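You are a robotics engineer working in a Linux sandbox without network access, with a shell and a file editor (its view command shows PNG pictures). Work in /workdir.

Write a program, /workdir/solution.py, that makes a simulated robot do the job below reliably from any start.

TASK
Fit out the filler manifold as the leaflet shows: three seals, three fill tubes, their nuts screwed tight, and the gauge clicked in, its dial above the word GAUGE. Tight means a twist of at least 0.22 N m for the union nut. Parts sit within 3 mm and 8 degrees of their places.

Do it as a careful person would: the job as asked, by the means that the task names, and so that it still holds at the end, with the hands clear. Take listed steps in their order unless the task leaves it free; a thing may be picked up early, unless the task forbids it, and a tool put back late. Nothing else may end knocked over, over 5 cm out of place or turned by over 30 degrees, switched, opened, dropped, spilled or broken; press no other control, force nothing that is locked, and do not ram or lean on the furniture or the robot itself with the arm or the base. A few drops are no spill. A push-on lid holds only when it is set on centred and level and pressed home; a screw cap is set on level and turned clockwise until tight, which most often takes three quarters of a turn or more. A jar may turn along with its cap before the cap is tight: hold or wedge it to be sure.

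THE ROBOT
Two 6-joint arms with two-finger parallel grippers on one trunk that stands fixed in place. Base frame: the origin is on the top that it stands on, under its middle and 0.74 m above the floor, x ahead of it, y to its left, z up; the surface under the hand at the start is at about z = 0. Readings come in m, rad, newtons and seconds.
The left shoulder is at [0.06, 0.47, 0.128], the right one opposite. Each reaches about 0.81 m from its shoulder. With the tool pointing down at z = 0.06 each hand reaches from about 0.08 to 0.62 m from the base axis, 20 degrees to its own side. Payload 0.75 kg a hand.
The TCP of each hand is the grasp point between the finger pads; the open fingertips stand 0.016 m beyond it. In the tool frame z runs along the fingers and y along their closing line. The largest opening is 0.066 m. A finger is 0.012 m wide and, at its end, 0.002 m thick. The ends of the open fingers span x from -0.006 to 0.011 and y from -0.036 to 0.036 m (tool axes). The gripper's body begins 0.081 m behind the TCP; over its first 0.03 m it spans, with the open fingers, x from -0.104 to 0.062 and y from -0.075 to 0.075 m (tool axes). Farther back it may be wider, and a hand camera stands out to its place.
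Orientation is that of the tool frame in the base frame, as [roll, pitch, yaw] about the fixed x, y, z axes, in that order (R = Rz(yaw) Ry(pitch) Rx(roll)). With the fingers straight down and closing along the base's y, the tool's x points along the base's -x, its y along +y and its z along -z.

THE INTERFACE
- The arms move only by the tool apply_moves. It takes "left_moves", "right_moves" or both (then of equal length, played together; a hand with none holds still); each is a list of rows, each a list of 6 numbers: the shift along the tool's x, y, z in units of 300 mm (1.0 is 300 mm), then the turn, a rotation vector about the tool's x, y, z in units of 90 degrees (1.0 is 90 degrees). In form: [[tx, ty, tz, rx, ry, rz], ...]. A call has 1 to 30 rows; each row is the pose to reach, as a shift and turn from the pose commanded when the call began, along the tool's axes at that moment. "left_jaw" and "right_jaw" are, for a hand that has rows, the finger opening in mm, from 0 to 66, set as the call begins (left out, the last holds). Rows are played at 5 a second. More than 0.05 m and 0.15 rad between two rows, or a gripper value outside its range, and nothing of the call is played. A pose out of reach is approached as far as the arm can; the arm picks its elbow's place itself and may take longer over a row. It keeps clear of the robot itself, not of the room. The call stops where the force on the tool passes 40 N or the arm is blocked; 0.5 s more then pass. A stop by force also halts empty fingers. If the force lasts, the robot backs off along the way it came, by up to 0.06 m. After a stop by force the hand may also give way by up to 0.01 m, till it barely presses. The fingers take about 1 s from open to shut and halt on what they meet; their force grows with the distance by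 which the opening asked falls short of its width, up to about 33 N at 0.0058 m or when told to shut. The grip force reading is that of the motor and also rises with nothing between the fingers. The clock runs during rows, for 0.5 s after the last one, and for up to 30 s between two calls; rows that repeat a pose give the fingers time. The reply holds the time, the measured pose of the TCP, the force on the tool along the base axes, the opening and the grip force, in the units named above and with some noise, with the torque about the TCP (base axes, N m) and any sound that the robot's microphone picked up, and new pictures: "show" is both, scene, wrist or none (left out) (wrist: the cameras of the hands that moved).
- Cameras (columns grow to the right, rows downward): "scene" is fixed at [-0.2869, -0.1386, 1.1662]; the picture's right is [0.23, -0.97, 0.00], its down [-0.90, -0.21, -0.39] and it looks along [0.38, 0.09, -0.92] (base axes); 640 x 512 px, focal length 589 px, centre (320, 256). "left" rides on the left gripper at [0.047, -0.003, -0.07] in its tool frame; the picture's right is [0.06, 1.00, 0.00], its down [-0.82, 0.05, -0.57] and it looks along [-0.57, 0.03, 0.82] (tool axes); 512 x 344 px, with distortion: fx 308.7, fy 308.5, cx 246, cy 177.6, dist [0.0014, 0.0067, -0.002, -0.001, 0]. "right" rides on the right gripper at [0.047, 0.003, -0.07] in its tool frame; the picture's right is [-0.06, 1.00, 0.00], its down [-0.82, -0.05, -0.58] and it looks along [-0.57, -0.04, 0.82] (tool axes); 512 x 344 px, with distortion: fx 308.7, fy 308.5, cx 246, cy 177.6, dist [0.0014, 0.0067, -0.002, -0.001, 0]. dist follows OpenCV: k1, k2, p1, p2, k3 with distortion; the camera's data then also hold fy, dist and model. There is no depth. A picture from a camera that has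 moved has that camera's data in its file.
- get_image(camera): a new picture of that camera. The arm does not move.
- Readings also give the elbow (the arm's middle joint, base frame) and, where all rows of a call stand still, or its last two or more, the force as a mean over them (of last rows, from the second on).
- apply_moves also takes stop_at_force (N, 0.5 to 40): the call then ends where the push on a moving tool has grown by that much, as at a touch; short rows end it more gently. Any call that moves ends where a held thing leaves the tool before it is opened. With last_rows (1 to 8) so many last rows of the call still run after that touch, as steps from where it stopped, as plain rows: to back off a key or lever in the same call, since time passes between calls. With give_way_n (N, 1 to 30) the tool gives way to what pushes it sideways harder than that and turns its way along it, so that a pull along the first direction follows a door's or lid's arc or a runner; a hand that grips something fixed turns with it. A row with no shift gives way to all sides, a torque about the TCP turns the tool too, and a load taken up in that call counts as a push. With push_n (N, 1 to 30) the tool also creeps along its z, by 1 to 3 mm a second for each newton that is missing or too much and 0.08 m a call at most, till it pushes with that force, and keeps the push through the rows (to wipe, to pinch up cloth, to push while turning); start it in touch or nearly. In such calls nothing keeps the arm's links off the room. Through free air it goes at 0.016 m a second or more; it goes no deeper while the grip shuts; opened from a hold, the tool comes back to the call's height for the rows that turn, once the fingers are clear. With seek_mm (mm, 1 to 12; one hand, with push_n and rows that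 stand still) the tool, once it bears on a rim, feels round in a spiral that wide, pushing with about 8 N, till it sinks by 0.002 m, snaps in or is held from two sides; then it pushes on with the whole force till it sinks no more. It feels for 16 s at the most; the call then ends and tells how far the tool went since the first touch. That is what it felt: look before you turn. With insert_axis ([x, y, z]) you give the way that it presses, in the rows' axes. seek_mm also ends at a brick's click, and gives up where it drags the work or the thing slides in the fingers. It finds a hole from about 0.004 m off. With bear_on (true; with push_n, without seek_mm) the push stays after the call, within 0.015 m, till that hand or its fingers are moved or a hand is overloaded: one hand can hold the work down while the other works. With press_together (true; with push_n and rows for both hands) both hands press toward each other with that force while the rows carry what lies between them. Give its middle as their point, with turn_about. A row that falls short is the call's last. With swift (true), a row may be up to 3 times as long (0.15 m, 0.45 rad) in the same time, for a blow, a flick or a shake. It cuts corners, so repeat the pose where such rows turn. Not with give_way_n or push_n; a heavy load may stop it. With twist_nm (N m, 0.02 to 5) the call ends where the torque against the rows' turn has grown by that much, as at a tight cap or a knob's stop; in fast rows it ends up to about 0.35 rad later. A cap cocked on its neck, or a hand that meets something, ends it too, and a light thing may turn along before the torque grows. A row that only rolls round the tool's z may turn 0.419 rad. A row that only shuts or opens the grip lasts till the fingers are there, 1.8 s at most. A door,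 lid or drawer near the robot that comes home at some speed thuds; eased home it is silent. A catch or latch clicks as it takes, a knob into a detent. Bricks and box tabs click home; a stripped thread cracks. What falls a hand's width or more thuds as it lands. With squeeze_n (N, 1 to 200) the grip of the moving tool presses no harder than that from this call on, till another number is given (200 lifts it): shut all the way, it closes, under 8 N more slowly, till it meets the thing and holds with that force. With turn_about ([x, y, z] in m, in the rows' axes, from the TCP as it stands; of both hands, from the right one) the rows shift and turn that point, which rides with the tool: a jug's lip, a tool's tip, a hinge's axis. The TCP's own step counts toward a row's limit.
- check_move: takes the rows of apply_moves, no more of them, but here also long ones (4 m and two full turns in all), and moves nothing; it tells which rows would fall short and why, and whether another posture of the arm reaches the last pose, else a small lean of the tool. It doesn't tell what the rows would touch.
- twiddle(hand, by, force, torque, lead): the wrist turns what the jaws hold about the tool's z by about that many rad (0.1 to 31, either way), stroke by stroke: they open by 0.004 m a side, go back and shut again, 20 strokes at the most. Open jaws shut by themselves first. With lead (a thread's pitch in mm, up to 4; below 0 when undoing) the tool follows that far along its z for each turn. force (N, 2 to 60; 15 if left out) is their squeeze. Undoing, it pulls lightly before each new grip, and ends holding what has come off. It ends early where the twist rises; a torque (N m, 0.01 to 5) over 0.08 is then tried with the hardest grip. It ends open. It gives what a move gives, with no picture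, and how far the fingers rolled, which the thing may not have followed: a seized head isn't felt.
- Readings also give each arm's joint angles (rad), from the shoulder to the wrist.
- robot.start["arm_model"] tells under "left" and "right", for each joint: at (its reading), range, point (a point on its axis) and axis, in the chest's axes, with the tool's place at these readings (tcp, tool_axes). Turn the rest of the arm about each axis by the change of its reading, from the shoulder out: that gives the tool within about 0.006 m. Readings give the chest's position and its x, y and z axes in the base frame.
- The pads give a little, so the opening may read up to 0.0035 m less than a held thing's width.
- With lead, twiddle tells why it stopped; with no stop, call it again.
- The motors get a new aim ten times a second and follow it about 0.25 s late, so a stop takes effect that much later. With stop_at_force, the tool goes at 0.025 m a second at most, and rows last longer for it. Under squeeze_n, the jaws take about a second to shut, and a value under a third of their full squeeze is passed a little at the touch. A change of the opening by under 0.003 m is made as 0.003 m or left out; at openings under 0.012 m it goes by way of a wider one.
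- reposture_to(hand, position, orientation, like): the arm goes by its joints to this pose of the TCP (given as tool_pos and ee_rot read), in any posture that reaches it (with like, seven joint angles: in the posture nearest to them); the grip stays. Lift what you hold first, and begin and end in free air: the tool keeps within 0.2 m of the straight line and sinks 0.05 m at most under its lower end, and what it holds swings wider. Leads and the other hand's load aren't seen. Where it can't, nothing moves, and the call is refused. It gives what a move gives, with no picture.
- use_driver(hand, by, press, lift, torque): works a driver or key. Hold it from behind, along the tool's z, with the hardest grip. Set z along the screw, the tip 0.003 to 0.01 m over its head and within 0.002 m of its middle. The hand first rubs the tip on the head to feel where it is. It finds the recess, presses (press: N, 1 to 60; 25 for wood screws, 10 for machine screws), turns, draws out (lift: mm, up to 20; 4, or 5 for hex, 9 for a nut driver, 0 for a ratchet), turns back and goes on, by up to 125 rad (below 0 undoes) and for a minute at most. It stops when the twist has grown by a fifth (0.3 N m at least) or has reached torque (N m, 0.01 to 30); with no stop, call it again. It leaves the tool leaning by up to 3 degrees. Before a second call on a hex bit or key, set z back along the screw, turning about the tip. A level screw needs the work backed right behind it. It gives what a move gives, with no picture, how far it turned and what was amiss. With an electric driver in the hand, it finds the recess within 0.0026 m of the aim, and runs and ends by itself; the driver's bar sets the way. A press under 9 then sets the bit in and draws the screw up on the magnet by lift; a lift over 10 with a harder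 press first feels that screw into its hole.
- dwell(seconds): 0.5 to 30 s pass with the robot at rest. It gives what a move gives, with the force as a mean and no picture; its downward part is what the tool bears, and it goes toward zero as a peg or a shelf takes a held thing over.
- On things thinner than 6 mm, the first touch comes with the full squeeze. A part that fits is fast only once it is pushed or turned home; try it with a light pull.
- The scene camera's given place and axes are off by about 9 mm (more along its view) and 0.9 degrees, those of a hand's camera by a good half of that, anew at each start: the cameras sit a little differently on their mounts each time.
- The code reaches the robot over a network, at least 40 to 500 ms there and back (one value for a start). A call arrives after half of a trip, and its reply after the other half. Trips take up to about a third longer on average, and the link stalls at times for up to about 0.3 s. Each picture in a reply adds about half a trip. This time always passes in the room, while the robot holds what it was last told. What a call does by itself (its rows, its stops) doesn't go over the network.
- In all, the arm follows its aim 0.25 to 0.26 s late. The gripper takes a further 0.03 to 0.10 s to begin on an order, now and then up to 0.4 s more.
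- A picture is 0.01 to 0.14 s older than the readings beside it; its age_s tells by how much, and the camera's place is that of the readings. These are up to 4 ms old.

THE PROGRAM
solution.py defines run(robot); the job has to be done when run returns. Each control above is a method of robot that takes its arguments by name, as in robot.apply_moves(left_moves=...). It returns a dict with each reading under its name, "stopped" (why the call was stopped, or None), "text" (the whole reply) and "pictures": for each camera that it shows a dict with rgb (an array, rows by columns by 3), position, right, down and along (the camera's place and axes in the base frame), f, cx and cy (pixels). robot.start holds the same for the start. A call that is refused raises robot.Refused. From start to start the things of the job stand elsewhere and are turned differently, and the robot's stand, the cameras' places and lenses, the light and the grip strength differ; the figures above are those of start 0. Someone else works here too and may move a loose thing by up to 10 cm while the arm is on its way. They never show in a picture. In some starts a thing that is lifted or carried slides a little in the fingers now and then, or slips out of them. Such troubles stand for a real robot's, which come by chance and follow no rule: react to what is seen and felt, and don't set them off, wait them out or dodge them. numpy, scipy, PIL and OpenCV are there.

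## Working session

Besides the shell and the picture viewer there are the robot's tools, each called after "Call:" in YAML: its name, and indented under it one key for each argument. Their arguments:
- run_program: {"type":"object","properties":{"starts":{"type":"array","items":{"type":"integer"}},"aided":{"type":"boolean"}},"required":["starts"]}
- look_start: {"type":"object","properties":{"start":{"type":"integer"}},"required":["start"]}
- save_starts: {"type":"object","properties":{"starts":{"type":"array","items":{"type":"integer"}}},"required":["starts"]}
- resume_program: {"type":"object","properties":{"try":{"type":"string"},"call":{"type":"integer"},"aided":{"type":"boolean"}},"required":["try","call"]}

Start 0 reads:
t: 0.0
left_tool_pos: [0.3007, 0.4702, 0.3329]
left_ee_rot: [3.14, -0.012, 3.138]
left_ft_force: [-0.7, -0.2, 1.1]
left_wrist_torque: [-0.03, 0.02, -0.02]
left_grip_width: 0.066
left_grip_force: 0.1
left_joint angles: [0.002, -0.325, 0.0, 1.552, -0.002, 1.929, -0.003]
left_elbow: [0.0211, 0.47, 0.4311]
right_tool_pos: [0.2976, -0.3992, 0.3379]
right_ee_rot: [-3.14, -0.009, 3.14]
right_ft_force: [0.2, 0.6, -0.1]
right_wrist_torque: [-0.01, 0.03, -0.03]
right_grip_width: 0.066
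right_grip_force: 0.1
right_joint angles: [0.29, -0.297, 0.0, 1.51, 0.0, 1.939, 0.29]
right_elbow: [0.03, -0.479, 0.4322]
chest position: [-0.0001, 0.0, 0.1281]
chest axes: [[1.0, -0.0002, 0.0], [0.0002, 1.0, 0.0], [0.0, 0.0, 1.0]]
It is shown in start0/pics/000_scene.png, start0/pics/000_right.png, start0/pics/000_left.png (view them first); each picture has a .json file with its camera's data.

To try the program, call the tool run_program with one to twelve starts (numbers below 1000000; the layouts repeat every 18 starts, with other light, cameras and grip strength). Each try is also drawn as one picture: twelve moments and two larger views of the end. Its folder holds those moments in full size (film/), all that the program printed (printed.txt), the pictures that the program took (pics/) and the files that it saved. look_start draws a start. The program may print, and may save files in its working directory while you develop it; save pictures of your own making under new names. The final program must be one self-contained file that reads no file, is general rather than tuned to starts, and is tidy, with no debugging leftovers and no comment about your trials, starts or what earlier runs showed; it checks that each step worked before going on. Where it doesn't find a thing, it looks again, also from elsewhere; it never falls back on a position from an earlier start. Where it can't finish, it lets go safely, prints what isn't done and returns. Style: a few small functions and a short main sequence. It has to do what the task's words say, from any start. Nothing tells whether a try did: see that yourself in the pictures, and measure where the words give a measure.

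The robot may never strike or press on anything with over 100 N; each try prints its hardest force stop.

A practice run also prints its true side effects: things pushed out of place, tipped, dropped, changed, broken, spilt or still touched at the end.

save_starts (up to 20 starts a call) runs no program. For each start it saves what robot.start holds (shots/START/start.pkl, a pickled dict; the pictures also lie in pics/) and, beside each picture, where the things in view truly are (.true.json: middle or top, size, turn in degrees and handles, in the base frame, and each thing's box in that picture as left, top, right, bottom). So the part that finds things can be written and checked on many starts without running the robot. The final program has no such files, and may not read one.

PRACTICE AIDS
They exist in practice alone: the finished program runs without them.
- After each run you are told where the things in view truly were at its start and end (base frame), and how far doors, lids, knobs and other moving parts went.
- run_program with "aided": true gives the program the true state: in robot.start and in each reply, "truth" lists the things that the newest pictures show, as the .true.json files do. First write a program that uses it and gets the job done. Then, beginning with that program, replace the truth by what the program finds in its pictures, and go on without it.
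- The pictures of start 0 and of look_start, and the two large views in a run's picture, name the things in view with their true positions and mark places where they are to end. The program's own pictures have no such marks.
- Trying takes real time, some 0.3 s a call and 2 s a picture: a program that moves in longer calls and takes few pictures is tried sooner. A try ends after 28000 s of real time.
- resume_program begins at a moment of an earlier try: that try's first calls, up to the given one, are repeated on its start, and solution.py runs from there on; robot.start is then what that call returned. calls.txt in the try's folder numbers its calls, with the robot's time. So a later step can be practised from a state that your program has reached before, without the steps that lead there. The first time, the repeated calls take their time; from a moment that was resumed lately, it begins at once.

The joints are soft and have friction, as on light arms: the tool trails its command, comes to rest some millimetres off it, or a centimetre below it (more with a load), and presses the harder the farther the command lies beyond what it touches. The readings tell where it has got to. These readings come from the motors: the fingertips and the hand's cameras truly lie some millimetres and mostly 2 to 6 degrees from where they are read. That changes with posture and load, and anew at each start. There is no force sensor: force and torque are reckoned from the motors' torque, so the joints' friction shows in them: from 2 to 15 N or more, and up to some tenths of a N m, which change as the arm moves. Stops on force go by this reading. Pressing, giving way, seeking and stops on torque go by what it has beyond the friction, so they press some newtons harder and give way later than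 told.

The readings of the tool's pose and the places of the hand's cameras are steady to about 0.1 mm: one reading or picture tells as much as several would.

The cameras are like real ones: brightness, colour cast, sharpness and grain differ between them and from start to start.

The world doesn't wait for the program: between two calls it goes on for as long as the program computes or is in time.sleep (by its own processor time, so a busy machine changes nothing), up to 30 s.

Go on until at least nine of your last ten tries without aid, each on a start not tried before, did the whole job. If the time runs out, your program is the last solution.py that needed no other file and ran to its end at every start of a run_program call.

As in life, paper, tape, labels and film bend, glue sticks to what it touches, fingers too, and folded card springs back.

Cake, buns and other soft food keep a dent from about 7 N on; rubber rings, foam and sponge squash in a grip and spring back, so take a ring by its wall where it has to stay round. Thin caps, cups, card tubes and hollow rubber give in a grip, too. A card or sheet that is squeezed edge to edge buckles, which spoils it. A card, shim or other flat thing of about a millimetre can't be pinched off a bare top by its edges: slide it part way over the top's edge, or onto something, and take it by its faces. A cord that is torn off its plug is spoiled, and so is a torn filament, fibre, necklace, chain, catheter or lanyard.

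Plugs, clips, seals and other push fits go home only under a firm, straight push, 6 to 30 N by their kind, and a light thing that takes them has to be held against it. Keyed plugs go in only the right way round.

```bash
cd /workdir; ls -laR . | head -50; cat start0/pics/*.json; nproc; free -g; python3 -c "import cv2, scipy, numpy; print(cv2.__version__, scipy.__version__, numpy.__version__)"; python3 --version
```

```text
.:
total 16
drwxr-xr-x  4 agent agent 4096 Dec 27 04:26 .
drwxr-xr-x 22 root  root  4096 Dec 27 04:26 ..
drwxr-xr-x  2 agent agent 4096 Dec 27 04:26 pics
drwxr-xr-x  3 agent agent 4096 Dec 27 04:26 start0

./pics:
total 8
drwxr-xr-x 2 agent agent 4096 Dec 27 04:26 .
drwxr-xr-x 4 agent agent 4096 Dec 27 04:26 ..

./start0:
total 12
drwxr-xr-x 3 agent agent 4096 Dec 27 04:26 .
drwxr-xr-x 4 agent agent 4096 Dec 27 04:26 ..
drwxr-xr-x 2 agent agent 4096 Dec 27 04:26 pics

./start0/pics:
total 904
drwxr-xr-x 2 agent agent   4096 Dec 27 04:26 .
drwxr-xr-x 3 agent agent   4096 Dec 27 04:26 ..
-rw-r--r-- 1 agent agent    271 Jan  1  1970 000_left.json
-rw-r--r-- 1 agent agent 160374 Jan  1  1970 000_left.png
-rw-r--r-- 1 agent agent    273 Jan  1  1970 000_right.json
-rw-r--r-- 1 agent agent 269218 Jan  1  1970 000_right.png
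-rw-r--r-- 1 agent agent    196 Jan  1  1970 000_scene.json
-rw-r--r-- 1 agent agent 467483 Jan  1  1970 000_scene.png
{"position": [0.2547, 0.4673, 0.4038], "right": [-0.0563, 0.9984, 0.0025], "down": [0.823, 0.045, 0.5663], "along": [0.5653, 0.034, -0.8242], "f": 308.7, "cx": 246.0, "cy": 177.6, "fy": 308.5, "dist": [0.0014, 0.0067, -0.002, -0.001, 0], "model": "radial", "age_s": 0.11}{"position": [0.2508, -0.398, 0.4082], "right": [0.0614, 0.9981, -0.0025], "down": [0.8206, -0.0491, 0.5694], "along": [0.5683, -0.037, -0.822], "f": 308.7, "cx": 246.0, "cy": 177.6, "fy": 308.5, "dist": [0.0014, 0.0067, -0.002, -0.001, 0], "model": "radial", "age_s": 0.1}{"position": [-0.2869, -0.1386, 1.1662], "right": [0.2264, -0.974, 0.0], "down": [-0.8971, -0.2085, -0.3896], "along": [0.3795, 0.0882, -0.921], "f": 589.1, "cx": 320.0, "cy": 256.0, "age_s": 0.1}2
               total        used        free      shared  buff/cache   available
Mem:               3           0           3           0           0           3
Swap:              0           0           0
4.12.0 1.16.1 2.3.5
Python 3.13.15
```

View /workdir/start0/pics/000_scene.png

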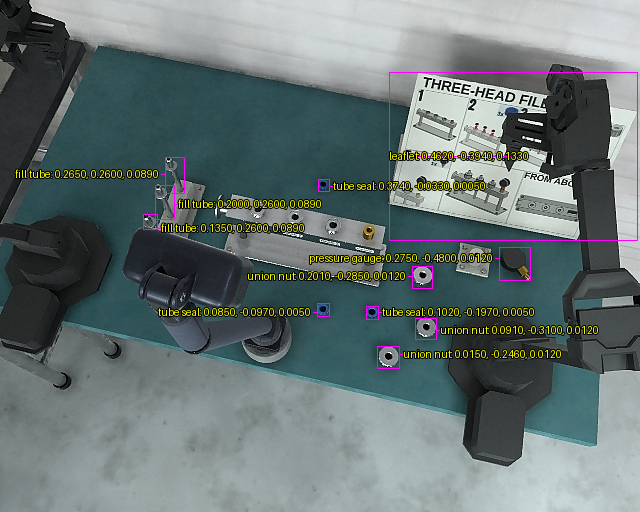

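View /workdir/start0/pics/000_right.png

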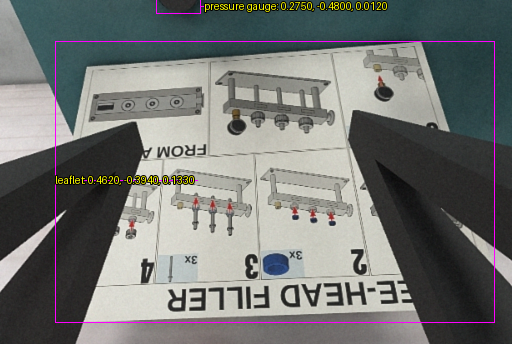

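View /workdir/start0/pics/000_left.png

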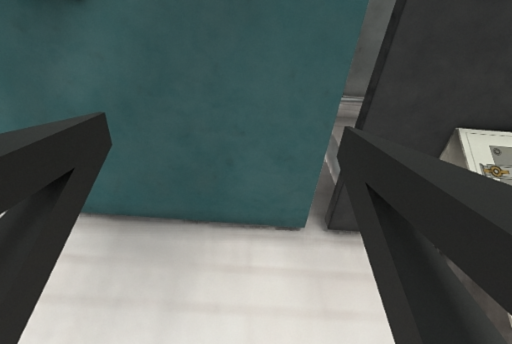

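Call:
save_starts:
  starts: [0,1,2,3,4,5,6,7,8,9,10,11,12,13,14,15,16,17]

```text
shots/0: start.pkl, pics/000_scene.true.json, pics/000_right.true.json, pics/000_left.true.json
shots/1: start.pkl, pics/000_scene.true.json, pics/000_right.true.json, pics/000_left.true.json
shots/2: start.pkl, pics/000_scene.true.json, pics/000_right.true.json, pics/000_left.true.json
shots/3: start.pkl, pics/000_scene.true.json, pics/000_right.true.json, pics/000_left.true.json
shots/4: start.pkl, pics/000_scene.true.json, pics/000_right.true.json, pics/000_left.true.json
shots/5: start.pkl, pics/000_scene.true.json, pics/000_right.true.json, pics/000_left.true.json
shots/6: start.pkl, pics/000_scene.true.json, pics/000_right.true.json, pics/000_left.true.json
shots/7: start.pkl, pics/000_scene.true.json, pics/000_right.true.json, pics/000_left.true.json
shots/8: start.pkl, pics/000_scene.true.json, pics/000_right.true.json, pics/000_left.true.json
shots/9: start.pkl, pics/000_scene.true.json, pics/000_right.true.json, pics/000_left.true.json
shots/10: start.pkl, pics/000_scene.true.json, pics/000_right.true.json, pics/000_left.true.json
shots/11: start.pkl, pics/000_scene.true.json, pics/000_right.true.json, pics/000_left.true.json
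shots/12: start.pkl, pics/000_scene.true.json, pics/000_right.true.json, pics/000_left.true.json
shots/13: start.pkl, pics/000_scene.true.json, pics/000_right.true.json, pics/000_left.true.json
shots/14: start.pkl, pics/000_scene.true.json, pics/000_right.true.json, pics/000_left.true.json
shots/15: start.pkl, pics/000_scene.true.json, pics/000_right.true.json, pics/000_left.true.json
shots/16: start.pkl, pics/000_scene.true.json, pics/000_right.true.json, pics/000_left.true.json
shots/17: start.pkl, pics/000_scene.true.json, pics/000_right.true.json, pics/000_left.true.json
```

```bash
cd /workdir; ls shots/0 shots/0/pics; cat shots/0/pics/000_scene.true.json; echo; cat shots/0/pics/000_right.true.json; python3 -c "
import pickle
d=pickle.load(open('shots/0/start.pkl','rb'))
for k,v in d.items():
    if k=='pictures':
        for c,p in v.items():
            print(c,{a:(b.shape if a=='rgb' else b) for a,b in p.items()})
    else: print(k,repr(v))
"
```

```text
shots/0:
pics
start.pkl

shots/0/pics:
000_left.json
000_left.png
000_left.true.json
000_right.json
000_right.png
000_right.true.json
000_scene.json
000_scene.png
000_scene.true.json
{"time_s": 0.0, "things": [{"name": "tube seal", "centre": [0.374, -0.033, 0.005], "size": [0.024, 0.024, 0.01], "yaw": 160.0, "tilt": 0, "foot_top_z": [0.0, 0.01], "box": [318, 179, 329, 191]}, {"name": "fill tube", "centre": [0.135, 0.26, 0.089], "size": [0.024, 0.024, 0.165], "yaw": -90.0, "tilt": 0, "foot_top_z": [0.006, 0.171], "box": [143, 214, 157, 229]}, {"name": "tube seal", "centre": [0.085, -0.097, 0.005], "size": [0.024, 0.024, 0.01], "yaw": 148.0, "tilt": 0, "foot_top_z": [0.0, 0.01], "box": [317, 303, 329, 316]}, {"name": "fill tube", "centre": [0.2, 0.26, 0.089], "size": [0.024, 0.024, 0.165], "yaw": -90.0, "tilt": 0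, "foot_top_z": [0.006, 0.171], "box": [155, 185, 174, 219]}, {"name": "tube seal", "centre": [0.102, -0.197, 0.005], "size": [0.024, 0.024, 0.01], "yaw": 59.0, "tilt": 0, "foot_top_z": [0.0, 0.01], "box": [366, 306, 378, 319]}, {"name": "fill tube", "centre": [0.265, 0.26, 0.089], "size": [0.024, 0.024, 0.165], "yaw": -90.0, "tilt": 0, "foot_top_z": [0.006, 0.171], "box": [165, 157, 184, 193]}, {"name": "union nut", "centre": [0.091, -0.31, 0.012], "size": [0.04, 0.04, 0.024], "yaw": -39.0, "tilt": 0, "foot_top_z": [0.0, 0.024], "box": [415, 318, 436, 339]}, {"name": "union nut", "centre": [0.201, -0.285, 0.012], "size": [0.04, 0.04, 0.024], "yaw": -139.0, "tilt": 0, "foot_top_z": [0.0, 0.024], "box": [412, 266, 432, 288]}, {"name": "union nut", "centre": [0.015, -0.246, 0.012], "size": [0.04, 0.04, 0.024], "yaw": 47.0, "tilt": 0, "foot_top_z": [0.0, 0.024], "box": [377, 346, 399, 368]}, {"name": "pressure gauge", "centre": [0.275, -0.48, 0.012], "size": [0.05, 0.024, 0.079], "yaw": 135.0, "tilt": 90, "foot_top_z": [0.0, 0.024], "box": [499, 247, 530, 280]}, {"name": "leaflet", "centre": [0.462, -0.394, 0.133], "size": [0.42, 0.193, 0.265], "yaw": -89.0, "tilt": 0, "foot_top_z": [0.0, 0.265], "box": [389, 72, 637, 240]}]}
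{"time_s": 0.0, "things": [{"name": "tube seal", "centre": [0.374, -0.033, 0.005], "size": [0.024, 0.024, 0.01], "yaw": 160.0, "tilt": 0, "foot_top_z": [0.0, 0.01]}, {"name": "fill tube", "centre": [0.135, 0.26, 0.089], "size": [0.024, 0.024, 0.165], "yaw": -90.0, "tilt": 0, "foot_top_z": [0.006, 0.171]}, {"name": "tube seal", "centre": [0.085, -0.097, 0.005], "size": [0.024, 0.024, 0.01], "yaw": 148.0, "tilt": 0, "foot_top_z": [0.0, 0.01]}, {"name": "fill tube", "centre": [0.2, 0.26, 0.089], "size": [0.024, 0.024, 0.165], "yaw": -90.0, "tilt": 0, "foot_top_z": [0.006, 0.171]}, {"name": "tube seal", "centre": [0.102, -0.197, 0.005], "size": [0.024, 0.024, 0.01], "yaw": 59.0, "tilt": 0, "foot_top_z": [0.0, 0.01]}, {"name": "fill tube", "centre": [0.265, 0.26, 0.089], "size": [0.024, 0.024, 0.165], "yaw": -90.0, "tilt": 0, "foot_top_z": [0.006, 0.171]}, {"name": "union nut", "centre": [0.091, -0.31, 0.012], "size": [0.04, 0.04, 0.024], "yaw": -39.0, "tilt": 0, "foot_top_z": [0.0, 0.024]}, {"name": "union nut", "centre": [0.201, -0.285, 0.012], "size": [0.04, 0.04, 0.024], "yaw": -139.0, "tilt": 0, "foot_top_z": [0.0, 0.024]}, {"name": "union nut", "centre": [0.015, -0.246, 0.012], "size": [0.04, 0.04, 0.024], "yaw": 47.0, "tilt": 0, "foot_top_z": [0.0, 0.024]}, {"name": "pressure gauge", "centre": [0.275, -0.48, 0.012], "size": [0.05, 0.024, 0.079], "yaw": 135.0, "tilt": 90, "foot_top_z": [0.0, 0.024], "box": [156, -3, 200, 13]}, {"name": "leaflet", "centre": [0.462, -0.394, 0.133], "size": [0.42, 0.193, 0.265], "yaw": -89.0, "tilt": 0, "foot_top_z": [0.0, 0.265], "box": [55, 41, 494, 322]}]}stopped None
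text 't: 0.0\nleft_tool_pos: [0.3007, 0.4702, 0.3329]\nleft_ee_rot: [3.14, -0.012, 3.138]\nleft_ft_force: [-0.7, -0.2, 1.1]\nleft_wrist_torque: [-0.03, 0.02, -0.02]\nleft_grip_width: 0.066\nleft_grip_force: 0.1\nleft_joint angles: [0.002, -0.325, 0.0, 1.552, -0.002, 1.929, -0.003]\nleft_elbow: [0.0211, 0.47, 0.4311]\nright_tool_pos: [0.2976, -0.3992, 0.3379]\nright_ee_rot: [-3.14, -0.009, 3.14]\nright_ft_force: [0.2, 0.6, -0.1]\nright_wrist_torque: [-0.01, 0.03, -0.03]\nright_grip_width: 0.066\nright_grip_force: 0.1\nright_joint angles: [0.29, -0.297, 0.0, 1.51, 0.0, 1.939, 0.29]\nright_elbow: [0.03, -0.479, 0.4322]\nchest position: [-0.0001, 0.0, 0.1281]\nchest axes: [[1.0, -0.0002, 0.0], [0.0002, 1.0, 0.0], [0.0, 0.0, 1.0]]'
t 0.0
left_tool_pos [0.3007, 0.4702, 0.3329]
left_ee_rot [3.14, -0.012, 3.138]
left_ft_force [-0.7, -0.2, 1.1]
left_wrist_torque [-0.03, 0.02, -0.02]
left_grip_width 0.066
left_grip_force 0.1
left_joint angles [0.002, -0.325, 0.0, 1.552, -0.002, 1.929, -0.003]
left_elbow [0.0211, 0.47, 0.4311]
right_tool_pos [0.2976, -0.3992, 0.3379]
right_ee_rot [-3.14, -0.009, 3.14]
right_ft_force [0.2, 0.6, -0.1]
right_wrist_torque [-0.01, 0.03, -0.03]
right_grip_width 0.066
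right_grip_force 0.1
right_joint angles [0.29, -0.297, 0.0, 1.51, 0.0, 1.939, 0.29]
right_elbow [0.03, -0.479, 0.4322]
chest position [-0.0001, 0.0, 0.1281]
chest axes [[1.0, -0.0002, 0.0], [0.0002, 1.0, 0.0], [0.0, 0.0, 1.0]]
scene {'position': array([-0.2869, -0.1386,  1.1662]), 'right': array([ 0.2264, -0.974 ,  0.    ]), 'down': array([-0.8971, -0.2085, -0.3896]), 'along': array([ 0.3795,  0.0882, -0.921 ]), 'f': 589.1, 'cx': 320.0, 'cy': 256.0, 'age_s': 0.1, 'rgb': (512, 640, 3)}
right {'position': array([ 0.2508, -0.398 ,  0.4082]), 'right': array([ 0.0614,  0.9981, -0.0025]), 'down': array([ 0.8206, -0.0491,  0.5694]), 'along': array([ 0.5683, -0.037 , -0.822 ]), 'f': 308.7, 'cx': 246.0, 'cy': 177.6, 'fy': 308.5, 'dist': array([ 0.0014,  0.0067, -0.002 , -0.001 ,  0.    ]), 'model': 'radial', 'age_s': 0.1, 'rgb': (344, 512, 3)}
left {'position': array([0.2547, 0.4673, 0.4038]), 'right': array([-0.0563,  0.9984,  0.0025]), 'down': array([0.823 , 0.045 , 0.5663]), 'along': array([ 0.5653,  0.034 , -0.8242]), 'f': 308.7, 'cx': 246.0, 'cy': 177.6, 'fy': 308.5, 'dist': array([ 0.0014,  0.0067, -0.002 , -0.001 ,  0.    ]), 'model': 'radial', 'age_s': 0.11, 'rgb': (344, 512, 3)}
arm_model {'left': {'at': [0.00122, -0.32428, 0.0, 1.55125, -0.00192, 1.92789, -0.00401], 'range': [[-3.05433, 3.05433], [-1.81514, 1.22173], [0.0, 0.0], [0.03491, 3.10669], [-3.05433, 3.05433], [-1.8326, 2.19911], [-3.05433, 3.05433]], 'point': [[0.06, 0.47, -0.048], [0.06, 0.47, 0.0], [0.06, 0.47, 0.0], [0.0208, 0.47, 0.3034], [0.2091, 0.4698, 0.3708], [0.3033, 0.4697, 0.4045], [0.3019, 0.4699, 0.2998]], 'axis': [[0.0, 0.0, -1.0], [0.0012, 1.0, 0.0], [0.0, 0.0, 0.0], [0.0012, 1.0, 0.0], [-0.9414, 0.0011, -0.3372], [0.0005, 1.0, 0.0018], [0.0131, -0.0018, 0.9999]], 'slides': [False, False, False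, False, False, False, False], 'tcp': [0.3007, 0.4701, 0.2048], 'tool_axes': [[-0.9999, 0.0037, 0.0123], [0.0038, 1.0, 0.0018], [-0.0123, 0.0018, -0.9999]]}, 'right': {'at': [0.28903, -0.29723, 0.0, 1.50971, 0.00052, 1.93871, 0.29042], 'range': [[-3.05433, 3.05433], [-1.81514, 1.22173], [0.0, 0.0], [0.03491, 3.10669], [-3.05433, 3.05433], [-1.8326, 2.19911], [-3.05433, 3.05433]], 'point': [[0.06, -0.47, -0.048], [0.06, -0.47, 0.0], [0.06, -0.47, 0.0], [0.0303, -0.4788, 0.3043], [0.2099, -0.4254, 0.3745], [0.2996, -0.3987, 0.4095], [0.2987, -0.399, 0.3048]], 'axis': [[0.0, 0.0, 1.0], [-0.2851, 0.9585, 0.0], [0.0, 0.0, 0.0], [-0.2851, 0.9585, 0.0], [0.8976, 0.2669, 0.3508], [-0.2852, 0.9585, 0.0004], [-0.0092, -0.0023, -1.0]], 'slides': [False, False, False, False, False, False, False], 'tcp': [0.2979, -0.3992, 0.2098], 'tool_axes': [[-1.0, 0.002, 0.0084], [0.002, 1.0, -0.0023], [-0.0084, -0.0023, -1.0]]}}
```

```bash
cd /workdir; mkdir -p v; python3 -c "
import cv2,numpy as np
for g in range(3):
    ims=[]
    for s in range(6*g,6*g+6):
        im=cv2.imread(f'shots/{s}/pics/000_scene.png'); cv2.putText(im,str(s),(10,30),0,1,(0,0,255),2); ims.append(im)
    cv2.imwrite(f'v/sc{g}.png',np.vstack([np.hstack(ims[:3]),np.hstack(ims[3:])]))
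"
```

```text
(no output)
```

View /workdir/v/sc0.png

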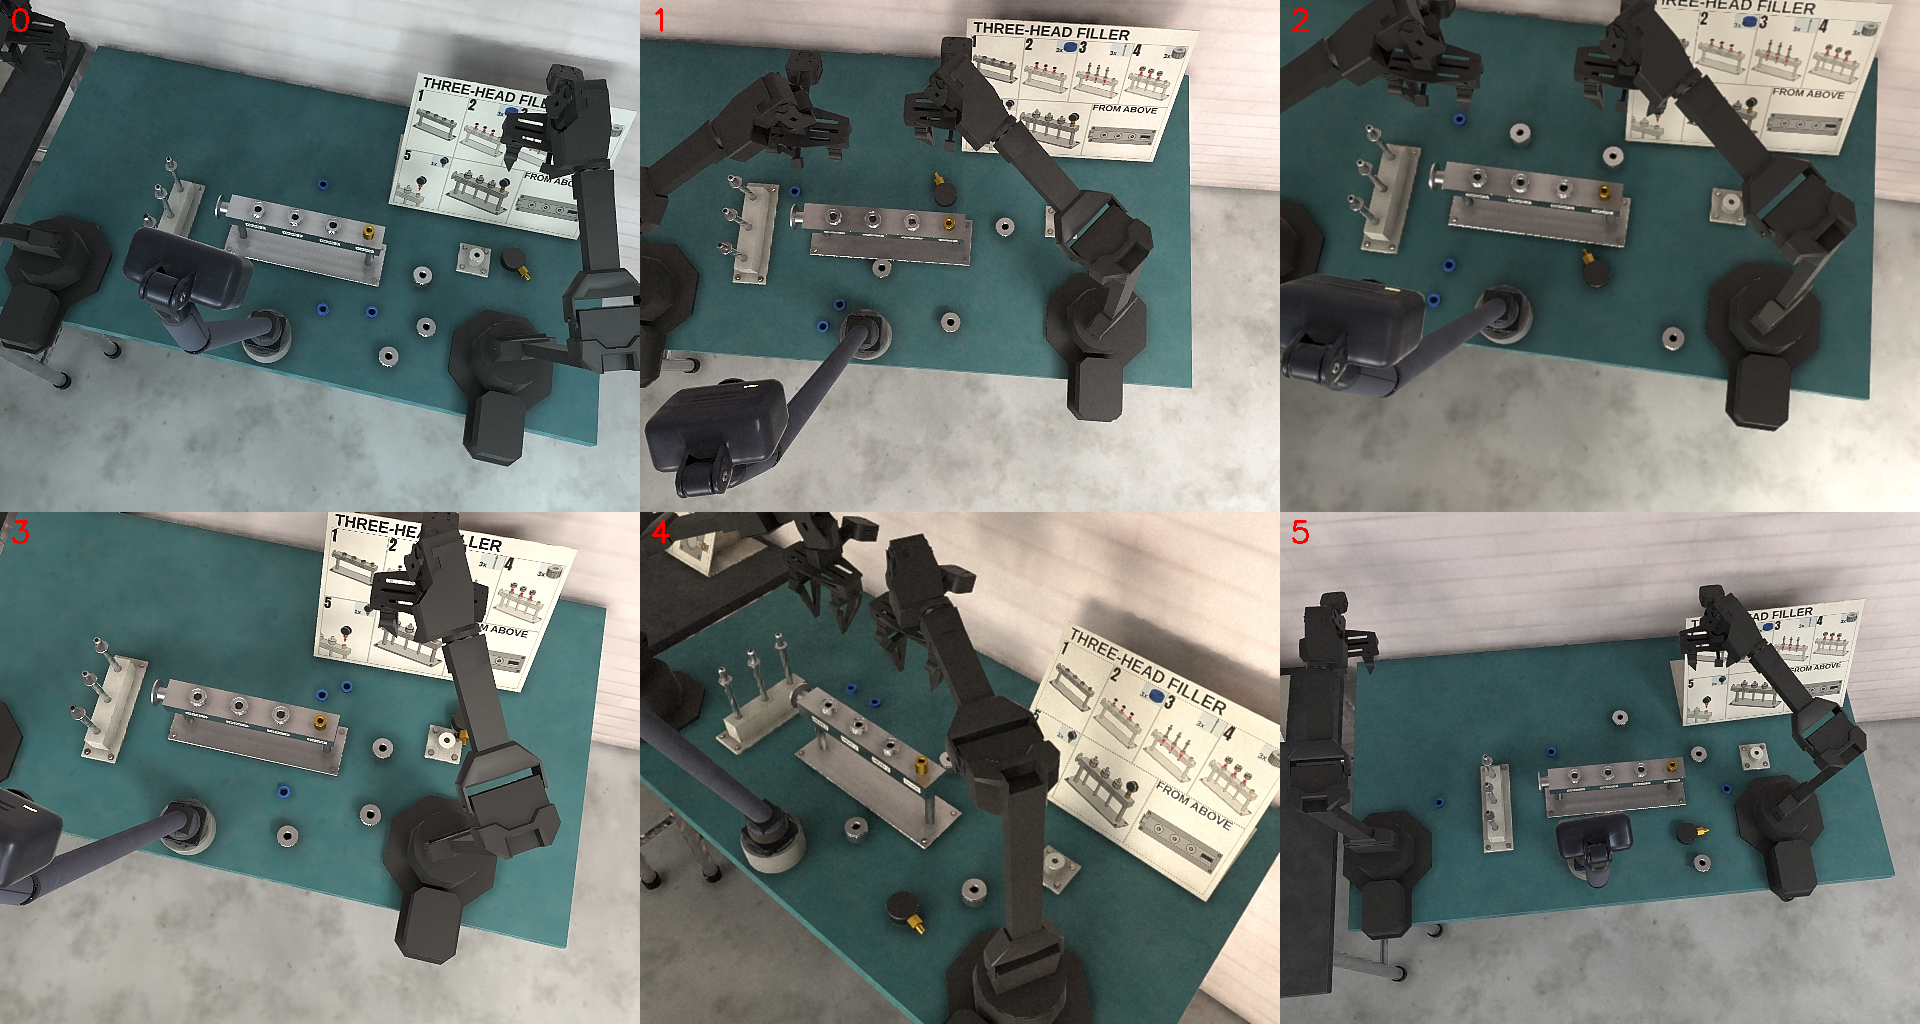

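View /workdir/v/sc1.png

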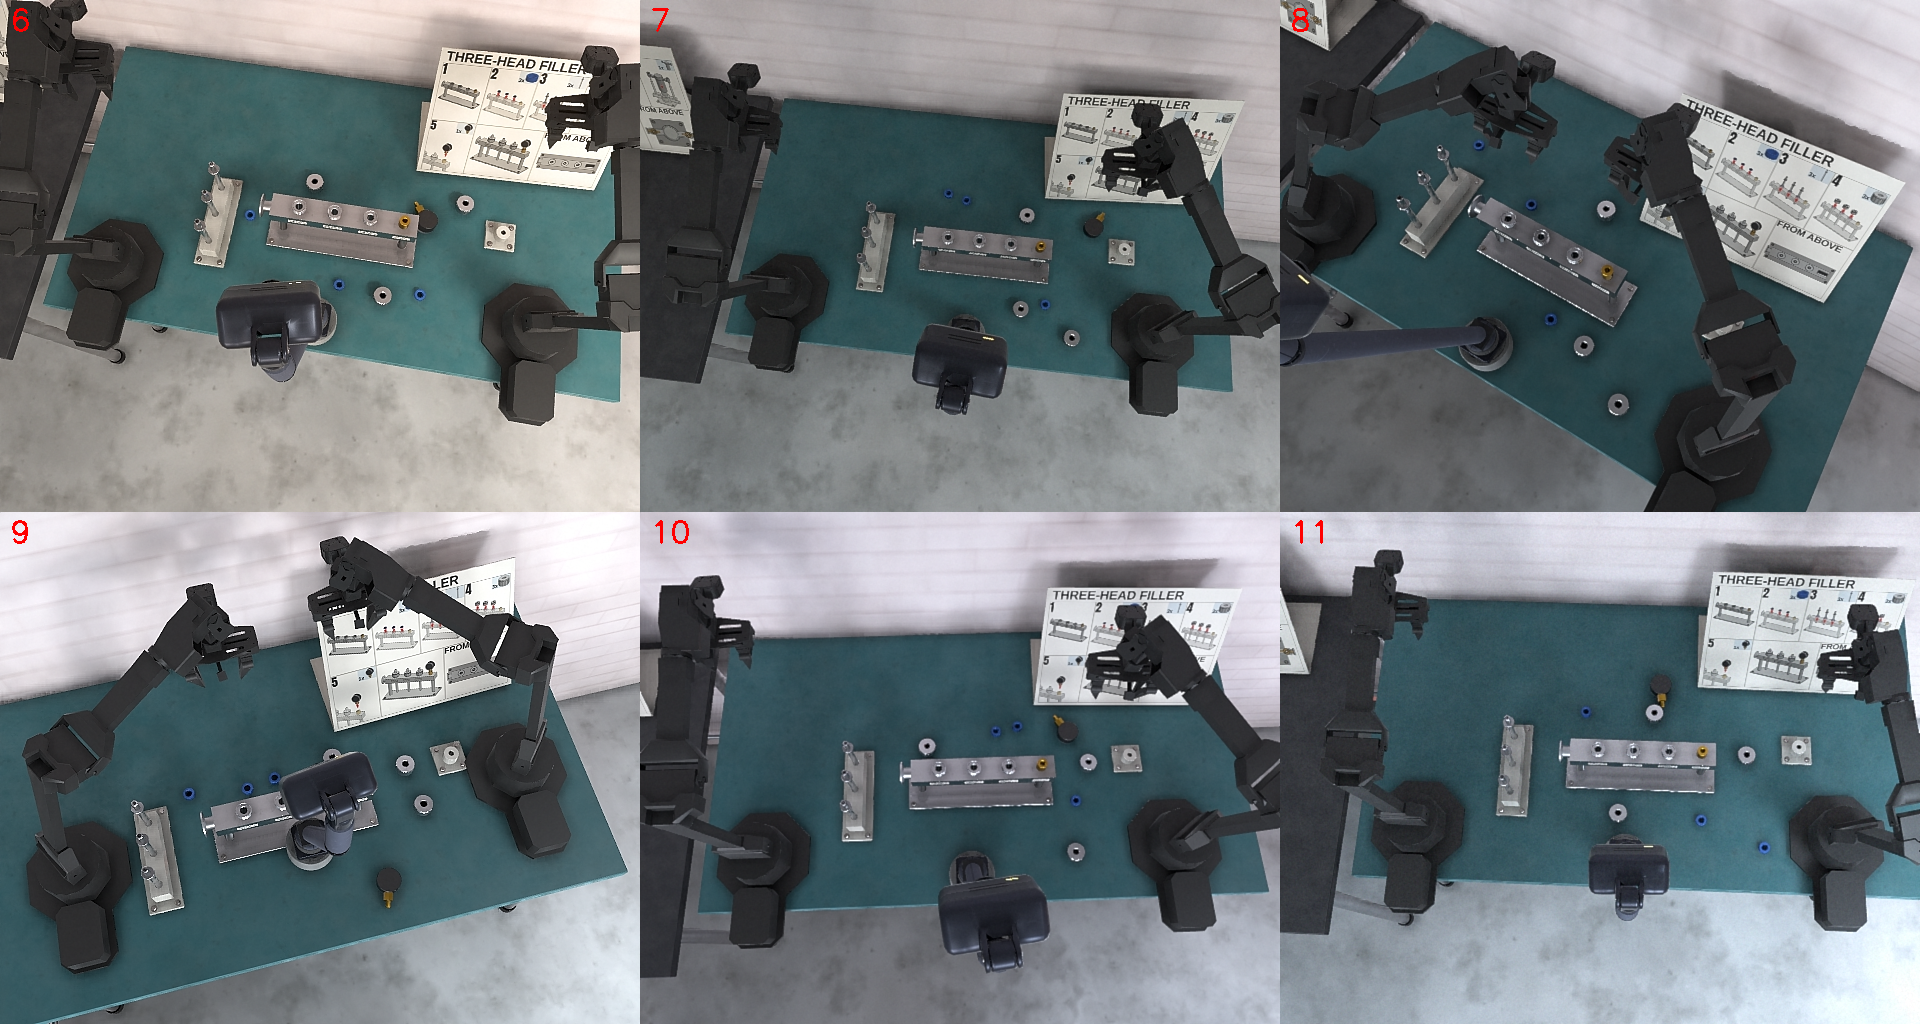

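View /workdir/v/sc2.png

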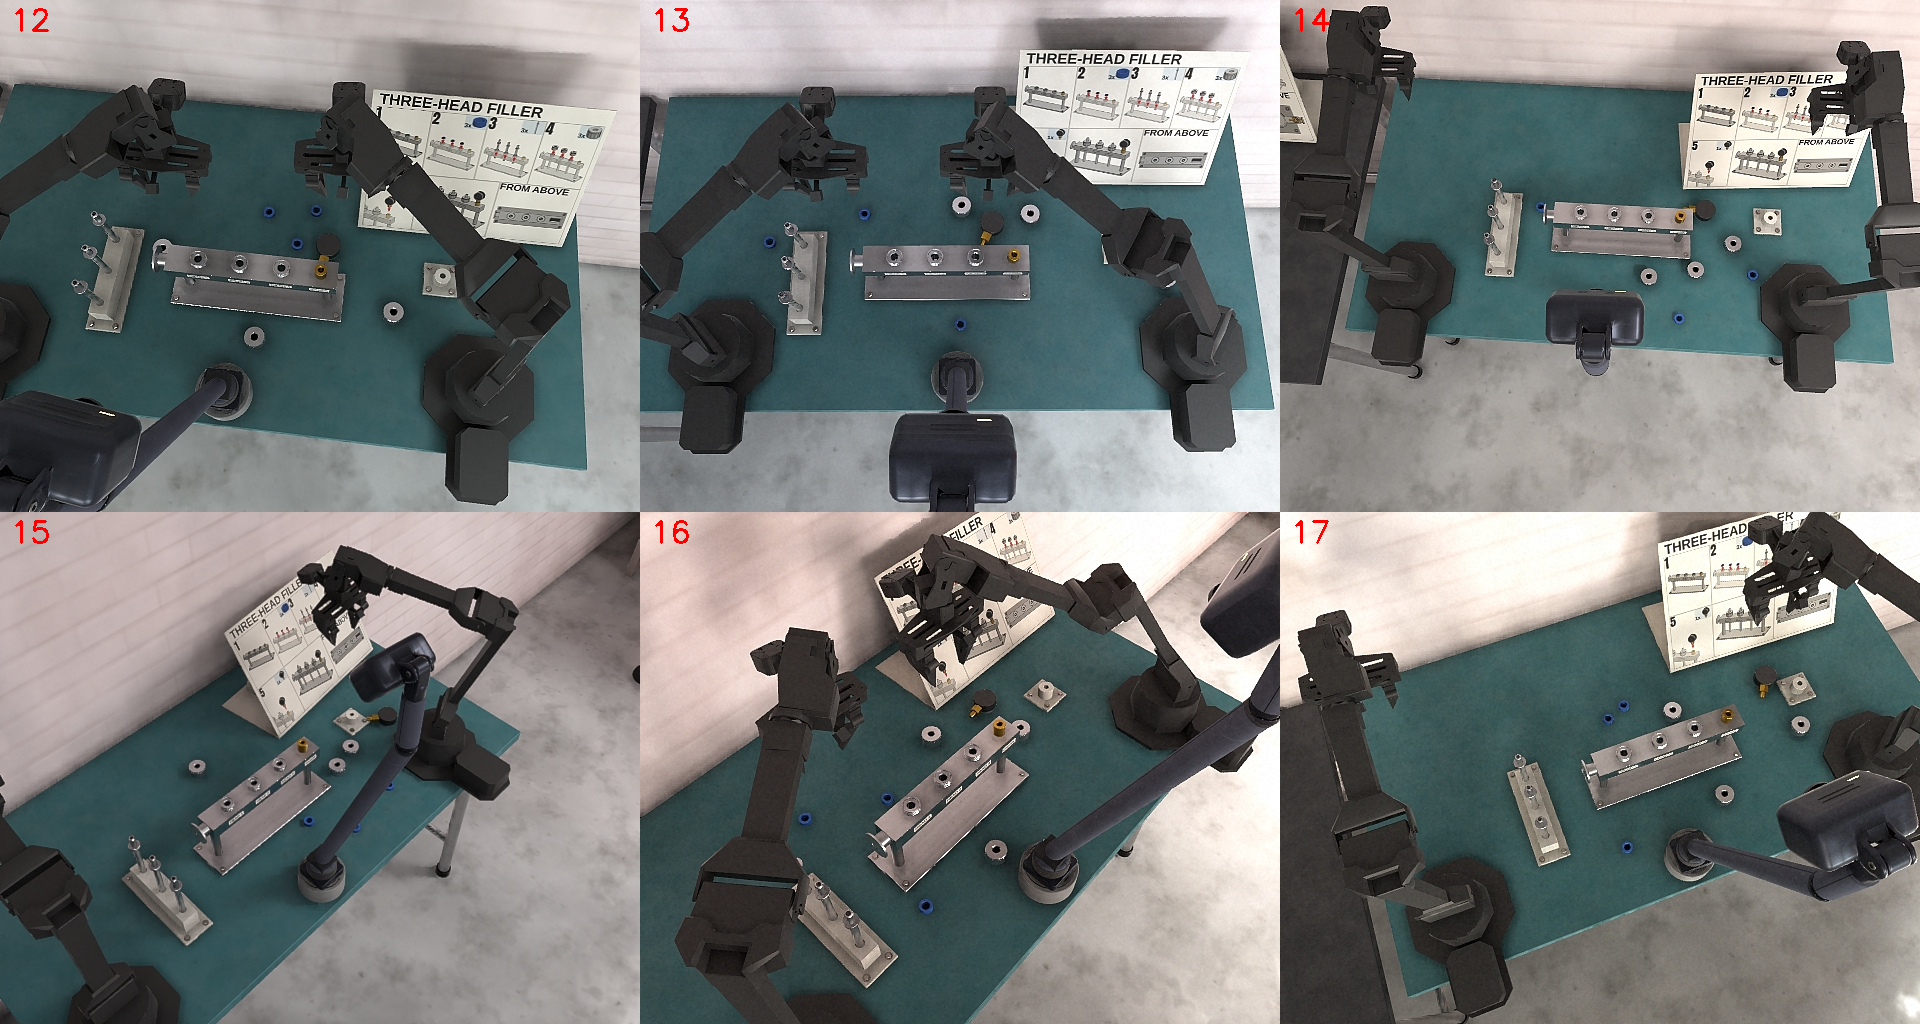

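```bash
cd /workdir; python3 -c "
import json,pickle
for s in range(18):
    T={}
    for c in ['scene','left','right']:
        for t in json.load(open(f'shots/{s}/pics/000_{c}.true.json'))['things']:
            T[(t['name'],tuple(t['centre']))]=t
    d=pickle.load(open(f'shots/{s}/start.pkl','rb'))
    print(s,'L',d['left_tool_pos'],'R',d['right_tool_pos'],d['chest position'],d['arm_model']['left']['point'][0],d['arm_model']['right']['point'][0], d['pictures']['right']['f'],d['pictures']['left']['f'],d['pictures']['scene']['f'])
    for n in ['tube seal','union nut','fill tube','pressure gauge','leaflet']:
        print('   ',n,[(t['centre'][0],t['centre'][1])+((t['yaw'],t['tilt']) if n in('pressure gauge','leaflet') else ()) for k,t in T.items() if k[0]==n])
    print('   other',[k for k in T if k[0] not in ['tube seal','union nut','fill tube','pressure gauge','leaflet']])
"
```

```text
0 L [0.3007, 0.4702, 0.3329] R [0.2976, -0.3992, 0.3379] [-0.0001, 0.0, 0.1281] [0.06, 0.47, -0.048] [0.06, -0.47, -0.048] 308.7 308.7 589.1
    tube seal [(0.374, -0.033), (0.085, -0.097), (0.102, -0.197)]
    union nut [(0.091, -0.31), (0.201, -0.285), (0.015, -0.246)]
    fill tube [(0.135, 0.26), (0.2, 0.26), (0.265, 0.26)]
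    pressure gauge [(0.275, -0.48, 135.0, 90)]
    leaflet [(0.462, -0.394, -89.0, 0)]
   other []
1 L [0.2791, 0.0733, 0.2911] R [0.318, -0.1528, 0.2912] [0.0001, -0.0002, 0.128] [0.06, 0.47, -0.048] [0.06, -0.47, -0.048] 308.7 308.7 571.1
    tube seal [(0.011, 0.093), (0.059, 0.063), (0.296, 0.189)]
    union nut [(0.246, -0.269), (0.139, -0.018), (0.037, -0.169)]
    fill tube [(0.135, 0.26), (0.2, 0.26), (0.265, 0.26)]
    pressure gauge [(0.323, -0.131, -63.0, 90)]
    leaflet [(0.514, -0.374, -89.0, 0)]
   other []
2 L [0.2709, 0.1005, 0.2908] R [0.3043, -0.1791, 0.2917] [0.0001, 0.0, 0.128] [0.06, 0.47, -0.048] [0.06, -0.47, -0.048] 308.7 308.7 635.7
    tube seal [(0.081, 0.121), (0.38, 0.16), (0.012, 0.136)]
    union nut [(0.336, -0.156), (0.36, 0.032), (-0.001, -0.309)]
    fill tube [(0.135, 0.26), (0.2, 0.26), (0.265, 0.26)]
    pressure gauge [(0.111, -0.147, -55.0, 90)]
    leaflet [(0.489, -0.378, -87.0, 0)]
   other []
3 L [0.3004, 0.4697, 0.3251] R [0.3061, -0.3322, 0.3522] [-0.0001, -0.0, 0.128] [0.06, 0.47, -0.048] [0.06, -0.47, -0.048] 308.7 308.7 628.2
    tube seal [(0.107, -0.157), (0.345, -0.229), (0.316, -0.184)]
    union nut [(0.097, -0.326), (0.23, -0.323), (0.024, -0.185)]
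    fill tube [(0.135, 0.21), (0.2, 0.21), (0.265, 0.21)]
    pressure gauge [(0.307, -0.47, 96.0, 99)]
    leaflet [(0.499, -0.355, -88.0, 0)]
   other []
4 L [0.2706, 0.1, 0.2911] R [0.2629, -0.1194, 0.2916] [0.0, 0.0001, 0.1279] [0.06, 0.47, -0.048] [0.06, -0.47, -0.048] 308.7 308.7 636.4
    tube seal [(0.363, 0.122), (0.361, 0.19), (0.275, 0.05)]
    union nut [(0.146, -0.319), (0.111, -0.085), (0.334, -0.109)]
    fill tube [(0.135, 0.26), (0.2, 0.26), (0.265, 0.26)]
    pressure gauge [(0.049, -0.264, 169.0, 90)]
    leaflet [(0.48, -0.407, -92.0, 0)]
   other []
5 L [0.3969, 0.4696, 0.2855] R [0.3356, -0.2974, 0.2916] [0.0001, 0.0, 0.1281] [0.06, 0.47, -0.048] [0.06, -0.47, -0.048] 308.7 308.7 661.7
    tube seal [(0.174, 0.348), (0.28, 0.066), (0.141, -0.354)]
    union nut [(0.234, -0.298), (-0.039, -0.264), (0.351, -0.114)]
    fill tube [(0.085, 0.21), (0.15, 0.21), (0.215, 0.21)]
    pressure gauge [(0.037, -0.254, -176.0, 90)]
    leaflet [(0.423, -0.48, -88.0, 0)]
   other []
6 L [0.3005, 0.4708, 0.3253] R [0.3387, -0.4168, 0.3293] [0.0002, -0.0001, 0.1281] [0.06, 0.47, -0.048] [0.06, -0.47, -0.048] 308.7 308.7 558.7
    tube seal [(0.225, 0.19), (0.093, -0.041), (0.1, -0.223)]
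    union nut [(0.082, -0.141), (0.327, 0.054), (0.33, -0.3)]
    fill tube [(0.135, 0.26), (0.2, 0.26), (0.265, 0.26)]
    pressure gauge [(0.285, -0.208, -58.0, 85)]
    leaflet [(0.509, -0.386, -88.0, 0)]
   other []
7 L [0.3007, 0.4697, 0.3341] R [0.2946, -0.2979, 0.339] [-0.0002, 0.0002, 0.128] [0.06, 0.47, -0.048] [0.06, -0.47, -0.048] 308.7 308.7 485.9
    tube seal [(0.385, 0.088), (0.104, -0.196), (0.37, 0.036)]
    union nut [(0.083, -0.134), (0.339, -0.131), (0.025, -0.265)]
    fill tube [(0.135, 0.26), (0.2, 0.26), (0.265, 0.26)]
    pressure gauge [(0.338, -0.318, -121.0, 90)]
    leaflet [(0.511, -0.382, -86.0, 0)]
   other []
8 L [0.2805, 0.0654, 0.2905] R [0.3072, -0.1745, 0.2914] [0.0, -0.0002, 0.128] [0.06, 0.47, -0.048] [0.06, -0.47, -0.048] 308.7 308.7 565.6
    tube seal [(0.311, 0.097), (0.381, 0.287), (0.11, -0.081)]
    union nut [(0.094, -0.169), (0.378, -0.056), (0.03, -0.284)]
    fill tube [(0.135, 0.26), (0.2, 0.26), (0.265, 0.26)]
    pressure gauge []
    leaflet [(0.507, -0.332, -87.0, 0)]
   other []
9 L [0.2716, 0.0984, 0.291] R [0.3164, -0.1565, 0.2911] [0.0001, -0.0001, 0.1279] [0.06, 0.47, -0.048] [0.06, -0.47, -0.048] 308.7 308.7 703.4
    tube seal [(0.156, 0.101), (0.174, 0.224), (0.165, 0.039)]
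    union nut [(0.027, -0.25), (0.175, -0.092), (0.123, -0.239)]
    fill tube [(-0.015, 0.31), (0.05, 0.31), (0.115, 0.31)]
    pressure gauge [(-0.124, -0.131, 72.0, 90)]
    leaflet [(0.346, -0.319, -87.0, 0)]
   other []
10 L [0.3966, 0.4697, 0.2864] R [0.3056, -0.2855, 0.2925] [0.0001, 0.0, 0.128] [0.06, 0.47, -0.048] [0.06, -0.47, -0.048] 308.7 308.7 521.8
    tube seal [(0.362, -0.129), (0.167, -0.254), (0.351, -0.075)]
    union nut [(0.311, 0.095), (0.257, -0.291), (0.044, -0.238)]
    fill tube [(0.135, 0.26), (0.2, 0.26), (0.265, 0.26)]
    pressure gauge [(0.352, -0.243, -58.0, 90)]
    leaflet [(0.51, -0.389, -92.0, 0)]
   other []
11 L [0.3968, 0.4693, 0.2882] R [0.308, -0.4157, 0.2932] [0.0001, 0.0, 0.1282] [0.06, 0.47, -0.048] [0.06, -0.47, -0.048] 308.7 308.7 703.4
    tube seal [(0.347, 0.102), (0.038, -0.31), (0.095, -0.17)]
    union nut [(0.344, -0.059), (0.102, 0.018), (0.249, -0.272)]
    fill tube [(0.135, 0.26), (0.2, 0.26), (0.265, 0.26)]
    pressure gauge [(0.403, -0.074, 96.0, 90)]
    leaflet [(0.513, -0.373, -91.0, 0)]
   other []
12 L [0.275, 0.0878, 0.2912] R [0.3022, -0.1831, 0.2914] [-0.0001, 0.0001, 0.1281] [0.06, 0.47, -0.048] [0.06, -0.47, -0.048] 308.7 308.7 580.7
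    tube seal [(0.378, -0.026), (0.313, -0.094), (0.393, -0.124)]
    union nut [(0.268, 0.174), (0.188, -0.299), (0.108, -0.039)]
    fill tube [(0.135, 0.26), (0.2, 0.26), (0.265, 0.26)]
    pressure gauge [(0.299, -0.156, 79.0, 90)]
    leaflet [(0.464, -0.424, -90.0, 0)]
   other []
13 L [0.2879, 0.2066, 0.2918] R [0.2845, -0.0498, 0.2905] [0.0002, 0.0, 0.128] [0.06, 0.47, -0.048] [0.06, -0.47, -0.048] 308.7 308.7 590.8
    tube seal [(0.285, 0.394), (0.348, 0.197), (0.109, -0.006)]
    union nut [(0.342, -0.155), (0.202, -0.429), (0.361, -0.01)]
    fill tube [(0.135, 0.31), (0.2, 0.31), (0.265, 0.31)]
    pressure gauge [(0.309, -0.068, 65.0, 90)]
    leaflet [(0.511, -0.327, -91.0, 0)]
   other []
14 L [0.3969, 0.4697, 0.2871] R [0.3609, -0.4378, 0.2926] [-0.0, -0.0, 0.128] [0.06, 0.47, -0.048] [0.06, -0.47, -0.048] 308.7 308.7 522.8
    tube seal [(0.012, -0.175), (0.275, 0.176), (0.129, -0.349)]
    union nut [(0.201, -0.301), (0.13, -0.211), (0.106, -0.1)]
    fill tube [(0.135, 0.26), (0.2, 0.26), (0.265, 0.26)]
    pressure gauge [(0.287, -0.219, -2.0, 90)]
    leaflet [(0.457, -0.382, -86.0, 0)]
   other []
15 L [0.3967, 0.4693, 0.287] R [0.2927, -0.3676, 0.2924] [-0.0, -0.0, 0.1279] [0.06, 0.47, -0.048] [0.06, -0.47, -0.048] 308.7 308.7 703.4
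    tube seal [(0.042, -0.153), (0.128, -0.091), (0.065, -0.297)]
    union nut [(0.204, -0.315), (0.187, -0.248), (0.422, -0.01)]
    fill tube [(0.135, 0.26), (0.2, 0.26), (0.265, 0.26)]
    pressure gauge [(0.219, -0.449, -37.0, 90)]
    leaflet [(0.481, -0.416, -83.0, 0)]
   other []
16 L [0.2923, 0.199, 0.2917] R [0.285, -0.048, 0.2906] [0.0001, -0.0001, 0.1281] [0.06, 0.47, -0.048] [0.06, -0.47, -0.048] 308.7 308.7 597.1
    tube seal [(0.404, 0.215), (0.117, 0.185), (0.325, 0.079)]
    union nut [(0.094, 0.028), (0.365, -0.083), (0.242, -0.219)]
    fill tube [(0.135, 0.31), (0.2, 0.31), (0.265, 0.31)]
    pressure gauge [(0.348, -0.217, 8.0, 90)]
    leaflet [(0.511, -0.357, -90.0, 0)]
   other []
17 L [0.3968, 0.4693, 0.2873] R [0.3217, -0.2671, 0.2921] [-0.0002, 0.0001, 0.128] [0.06, 0.47, -0.048] [0.06, -0.47, -0.048] 308.7 308.7 576.8
    tube seal [(0.063, 0.111), (0.37, -0.003), (0.351, 0.042)]
    union nut [(0.18, -0.349), (0.093, -0.123), (0.313, -0.097)]
    fill tube [(0.135, 0.26), (0.2, 0.26), (0.265, 0.26)]
    pressure gauge [(0.307, -0.325, 57.0, 90)]
    leaflet [(0.5, -0.35, -92.0, 0)]
   other []
```

Call:
look_start:
  start: 13

```text
t: 0.0
left_tool_pos: [0.2879, 0.2066, 0.2918]
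left_ee_rot: [3.131, -0.007, 3.14]
left_ft_force: [0.8, 0.5, 0.3]
left_wrist_torque: [0.03, 0.02, 0.04]
left_grip_width: 0.066
left_grip_force: 0.1
left_joint angles: [0.859, -0.007, 0.0, 1.367, -0.002, 1.796, 0.857]
left_elbow: [0.098, 0.427, 0.4279]
right_tool_pos: [0.2845, -0.0498, 0.2905]
right_ee_rot: [-3.128, -0.007, -3.136]
right_ft_force: [-0.1, -0.5, -0.4]
right_wrist_torque: [0.03, 0.02, 0.0]
right_grip_width: 0.066
right_grip_force: 0.0
right_joint angles: [1.08, 0.604, 0.0, 0.447, 0.0, 2.107, 1.075]
right_elbow: [0.1629, -0.277, 0.341]
chest position: [0.0002, 0.0, 0.128]
chest axes: [[1.0, 0.0, 0.0], [0.0, 1.0, 0.0], [0.0, 0.0, 1.0]]
pictures: runs/002_start13/pics/000_scene.png, runs/002_start13/pics/000_right.png, runs/002_start13/pics/000_left.png
```

```bash
cd /workdir; python3 -c "
import cv2,numpy as np
a=cv2.imread('shots/13/pics/000_scene.png')[40:200,370:610]
b=cv2.imread('shots/4/pics/000_scene.png')[100:400,370:640]
cv2.imwrite('v/a.png',cv2.resize(a,None,fx=6,fy=6,interpolation=cv2.INTER_CUBIC))
ims=[]
for s in [3,5,6,7,10,11,14,15,17]:
    im=cv2.imread(f'shots/{s}/pics/000_right.png')[::-1,::-1].copy(); ims.append(im)
cv2.imwrite('v/b.png',np.vstack([np.hstack(ims[i:i+3]) for i in (0,3,6)]))
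"
```

```text
(no output)
```

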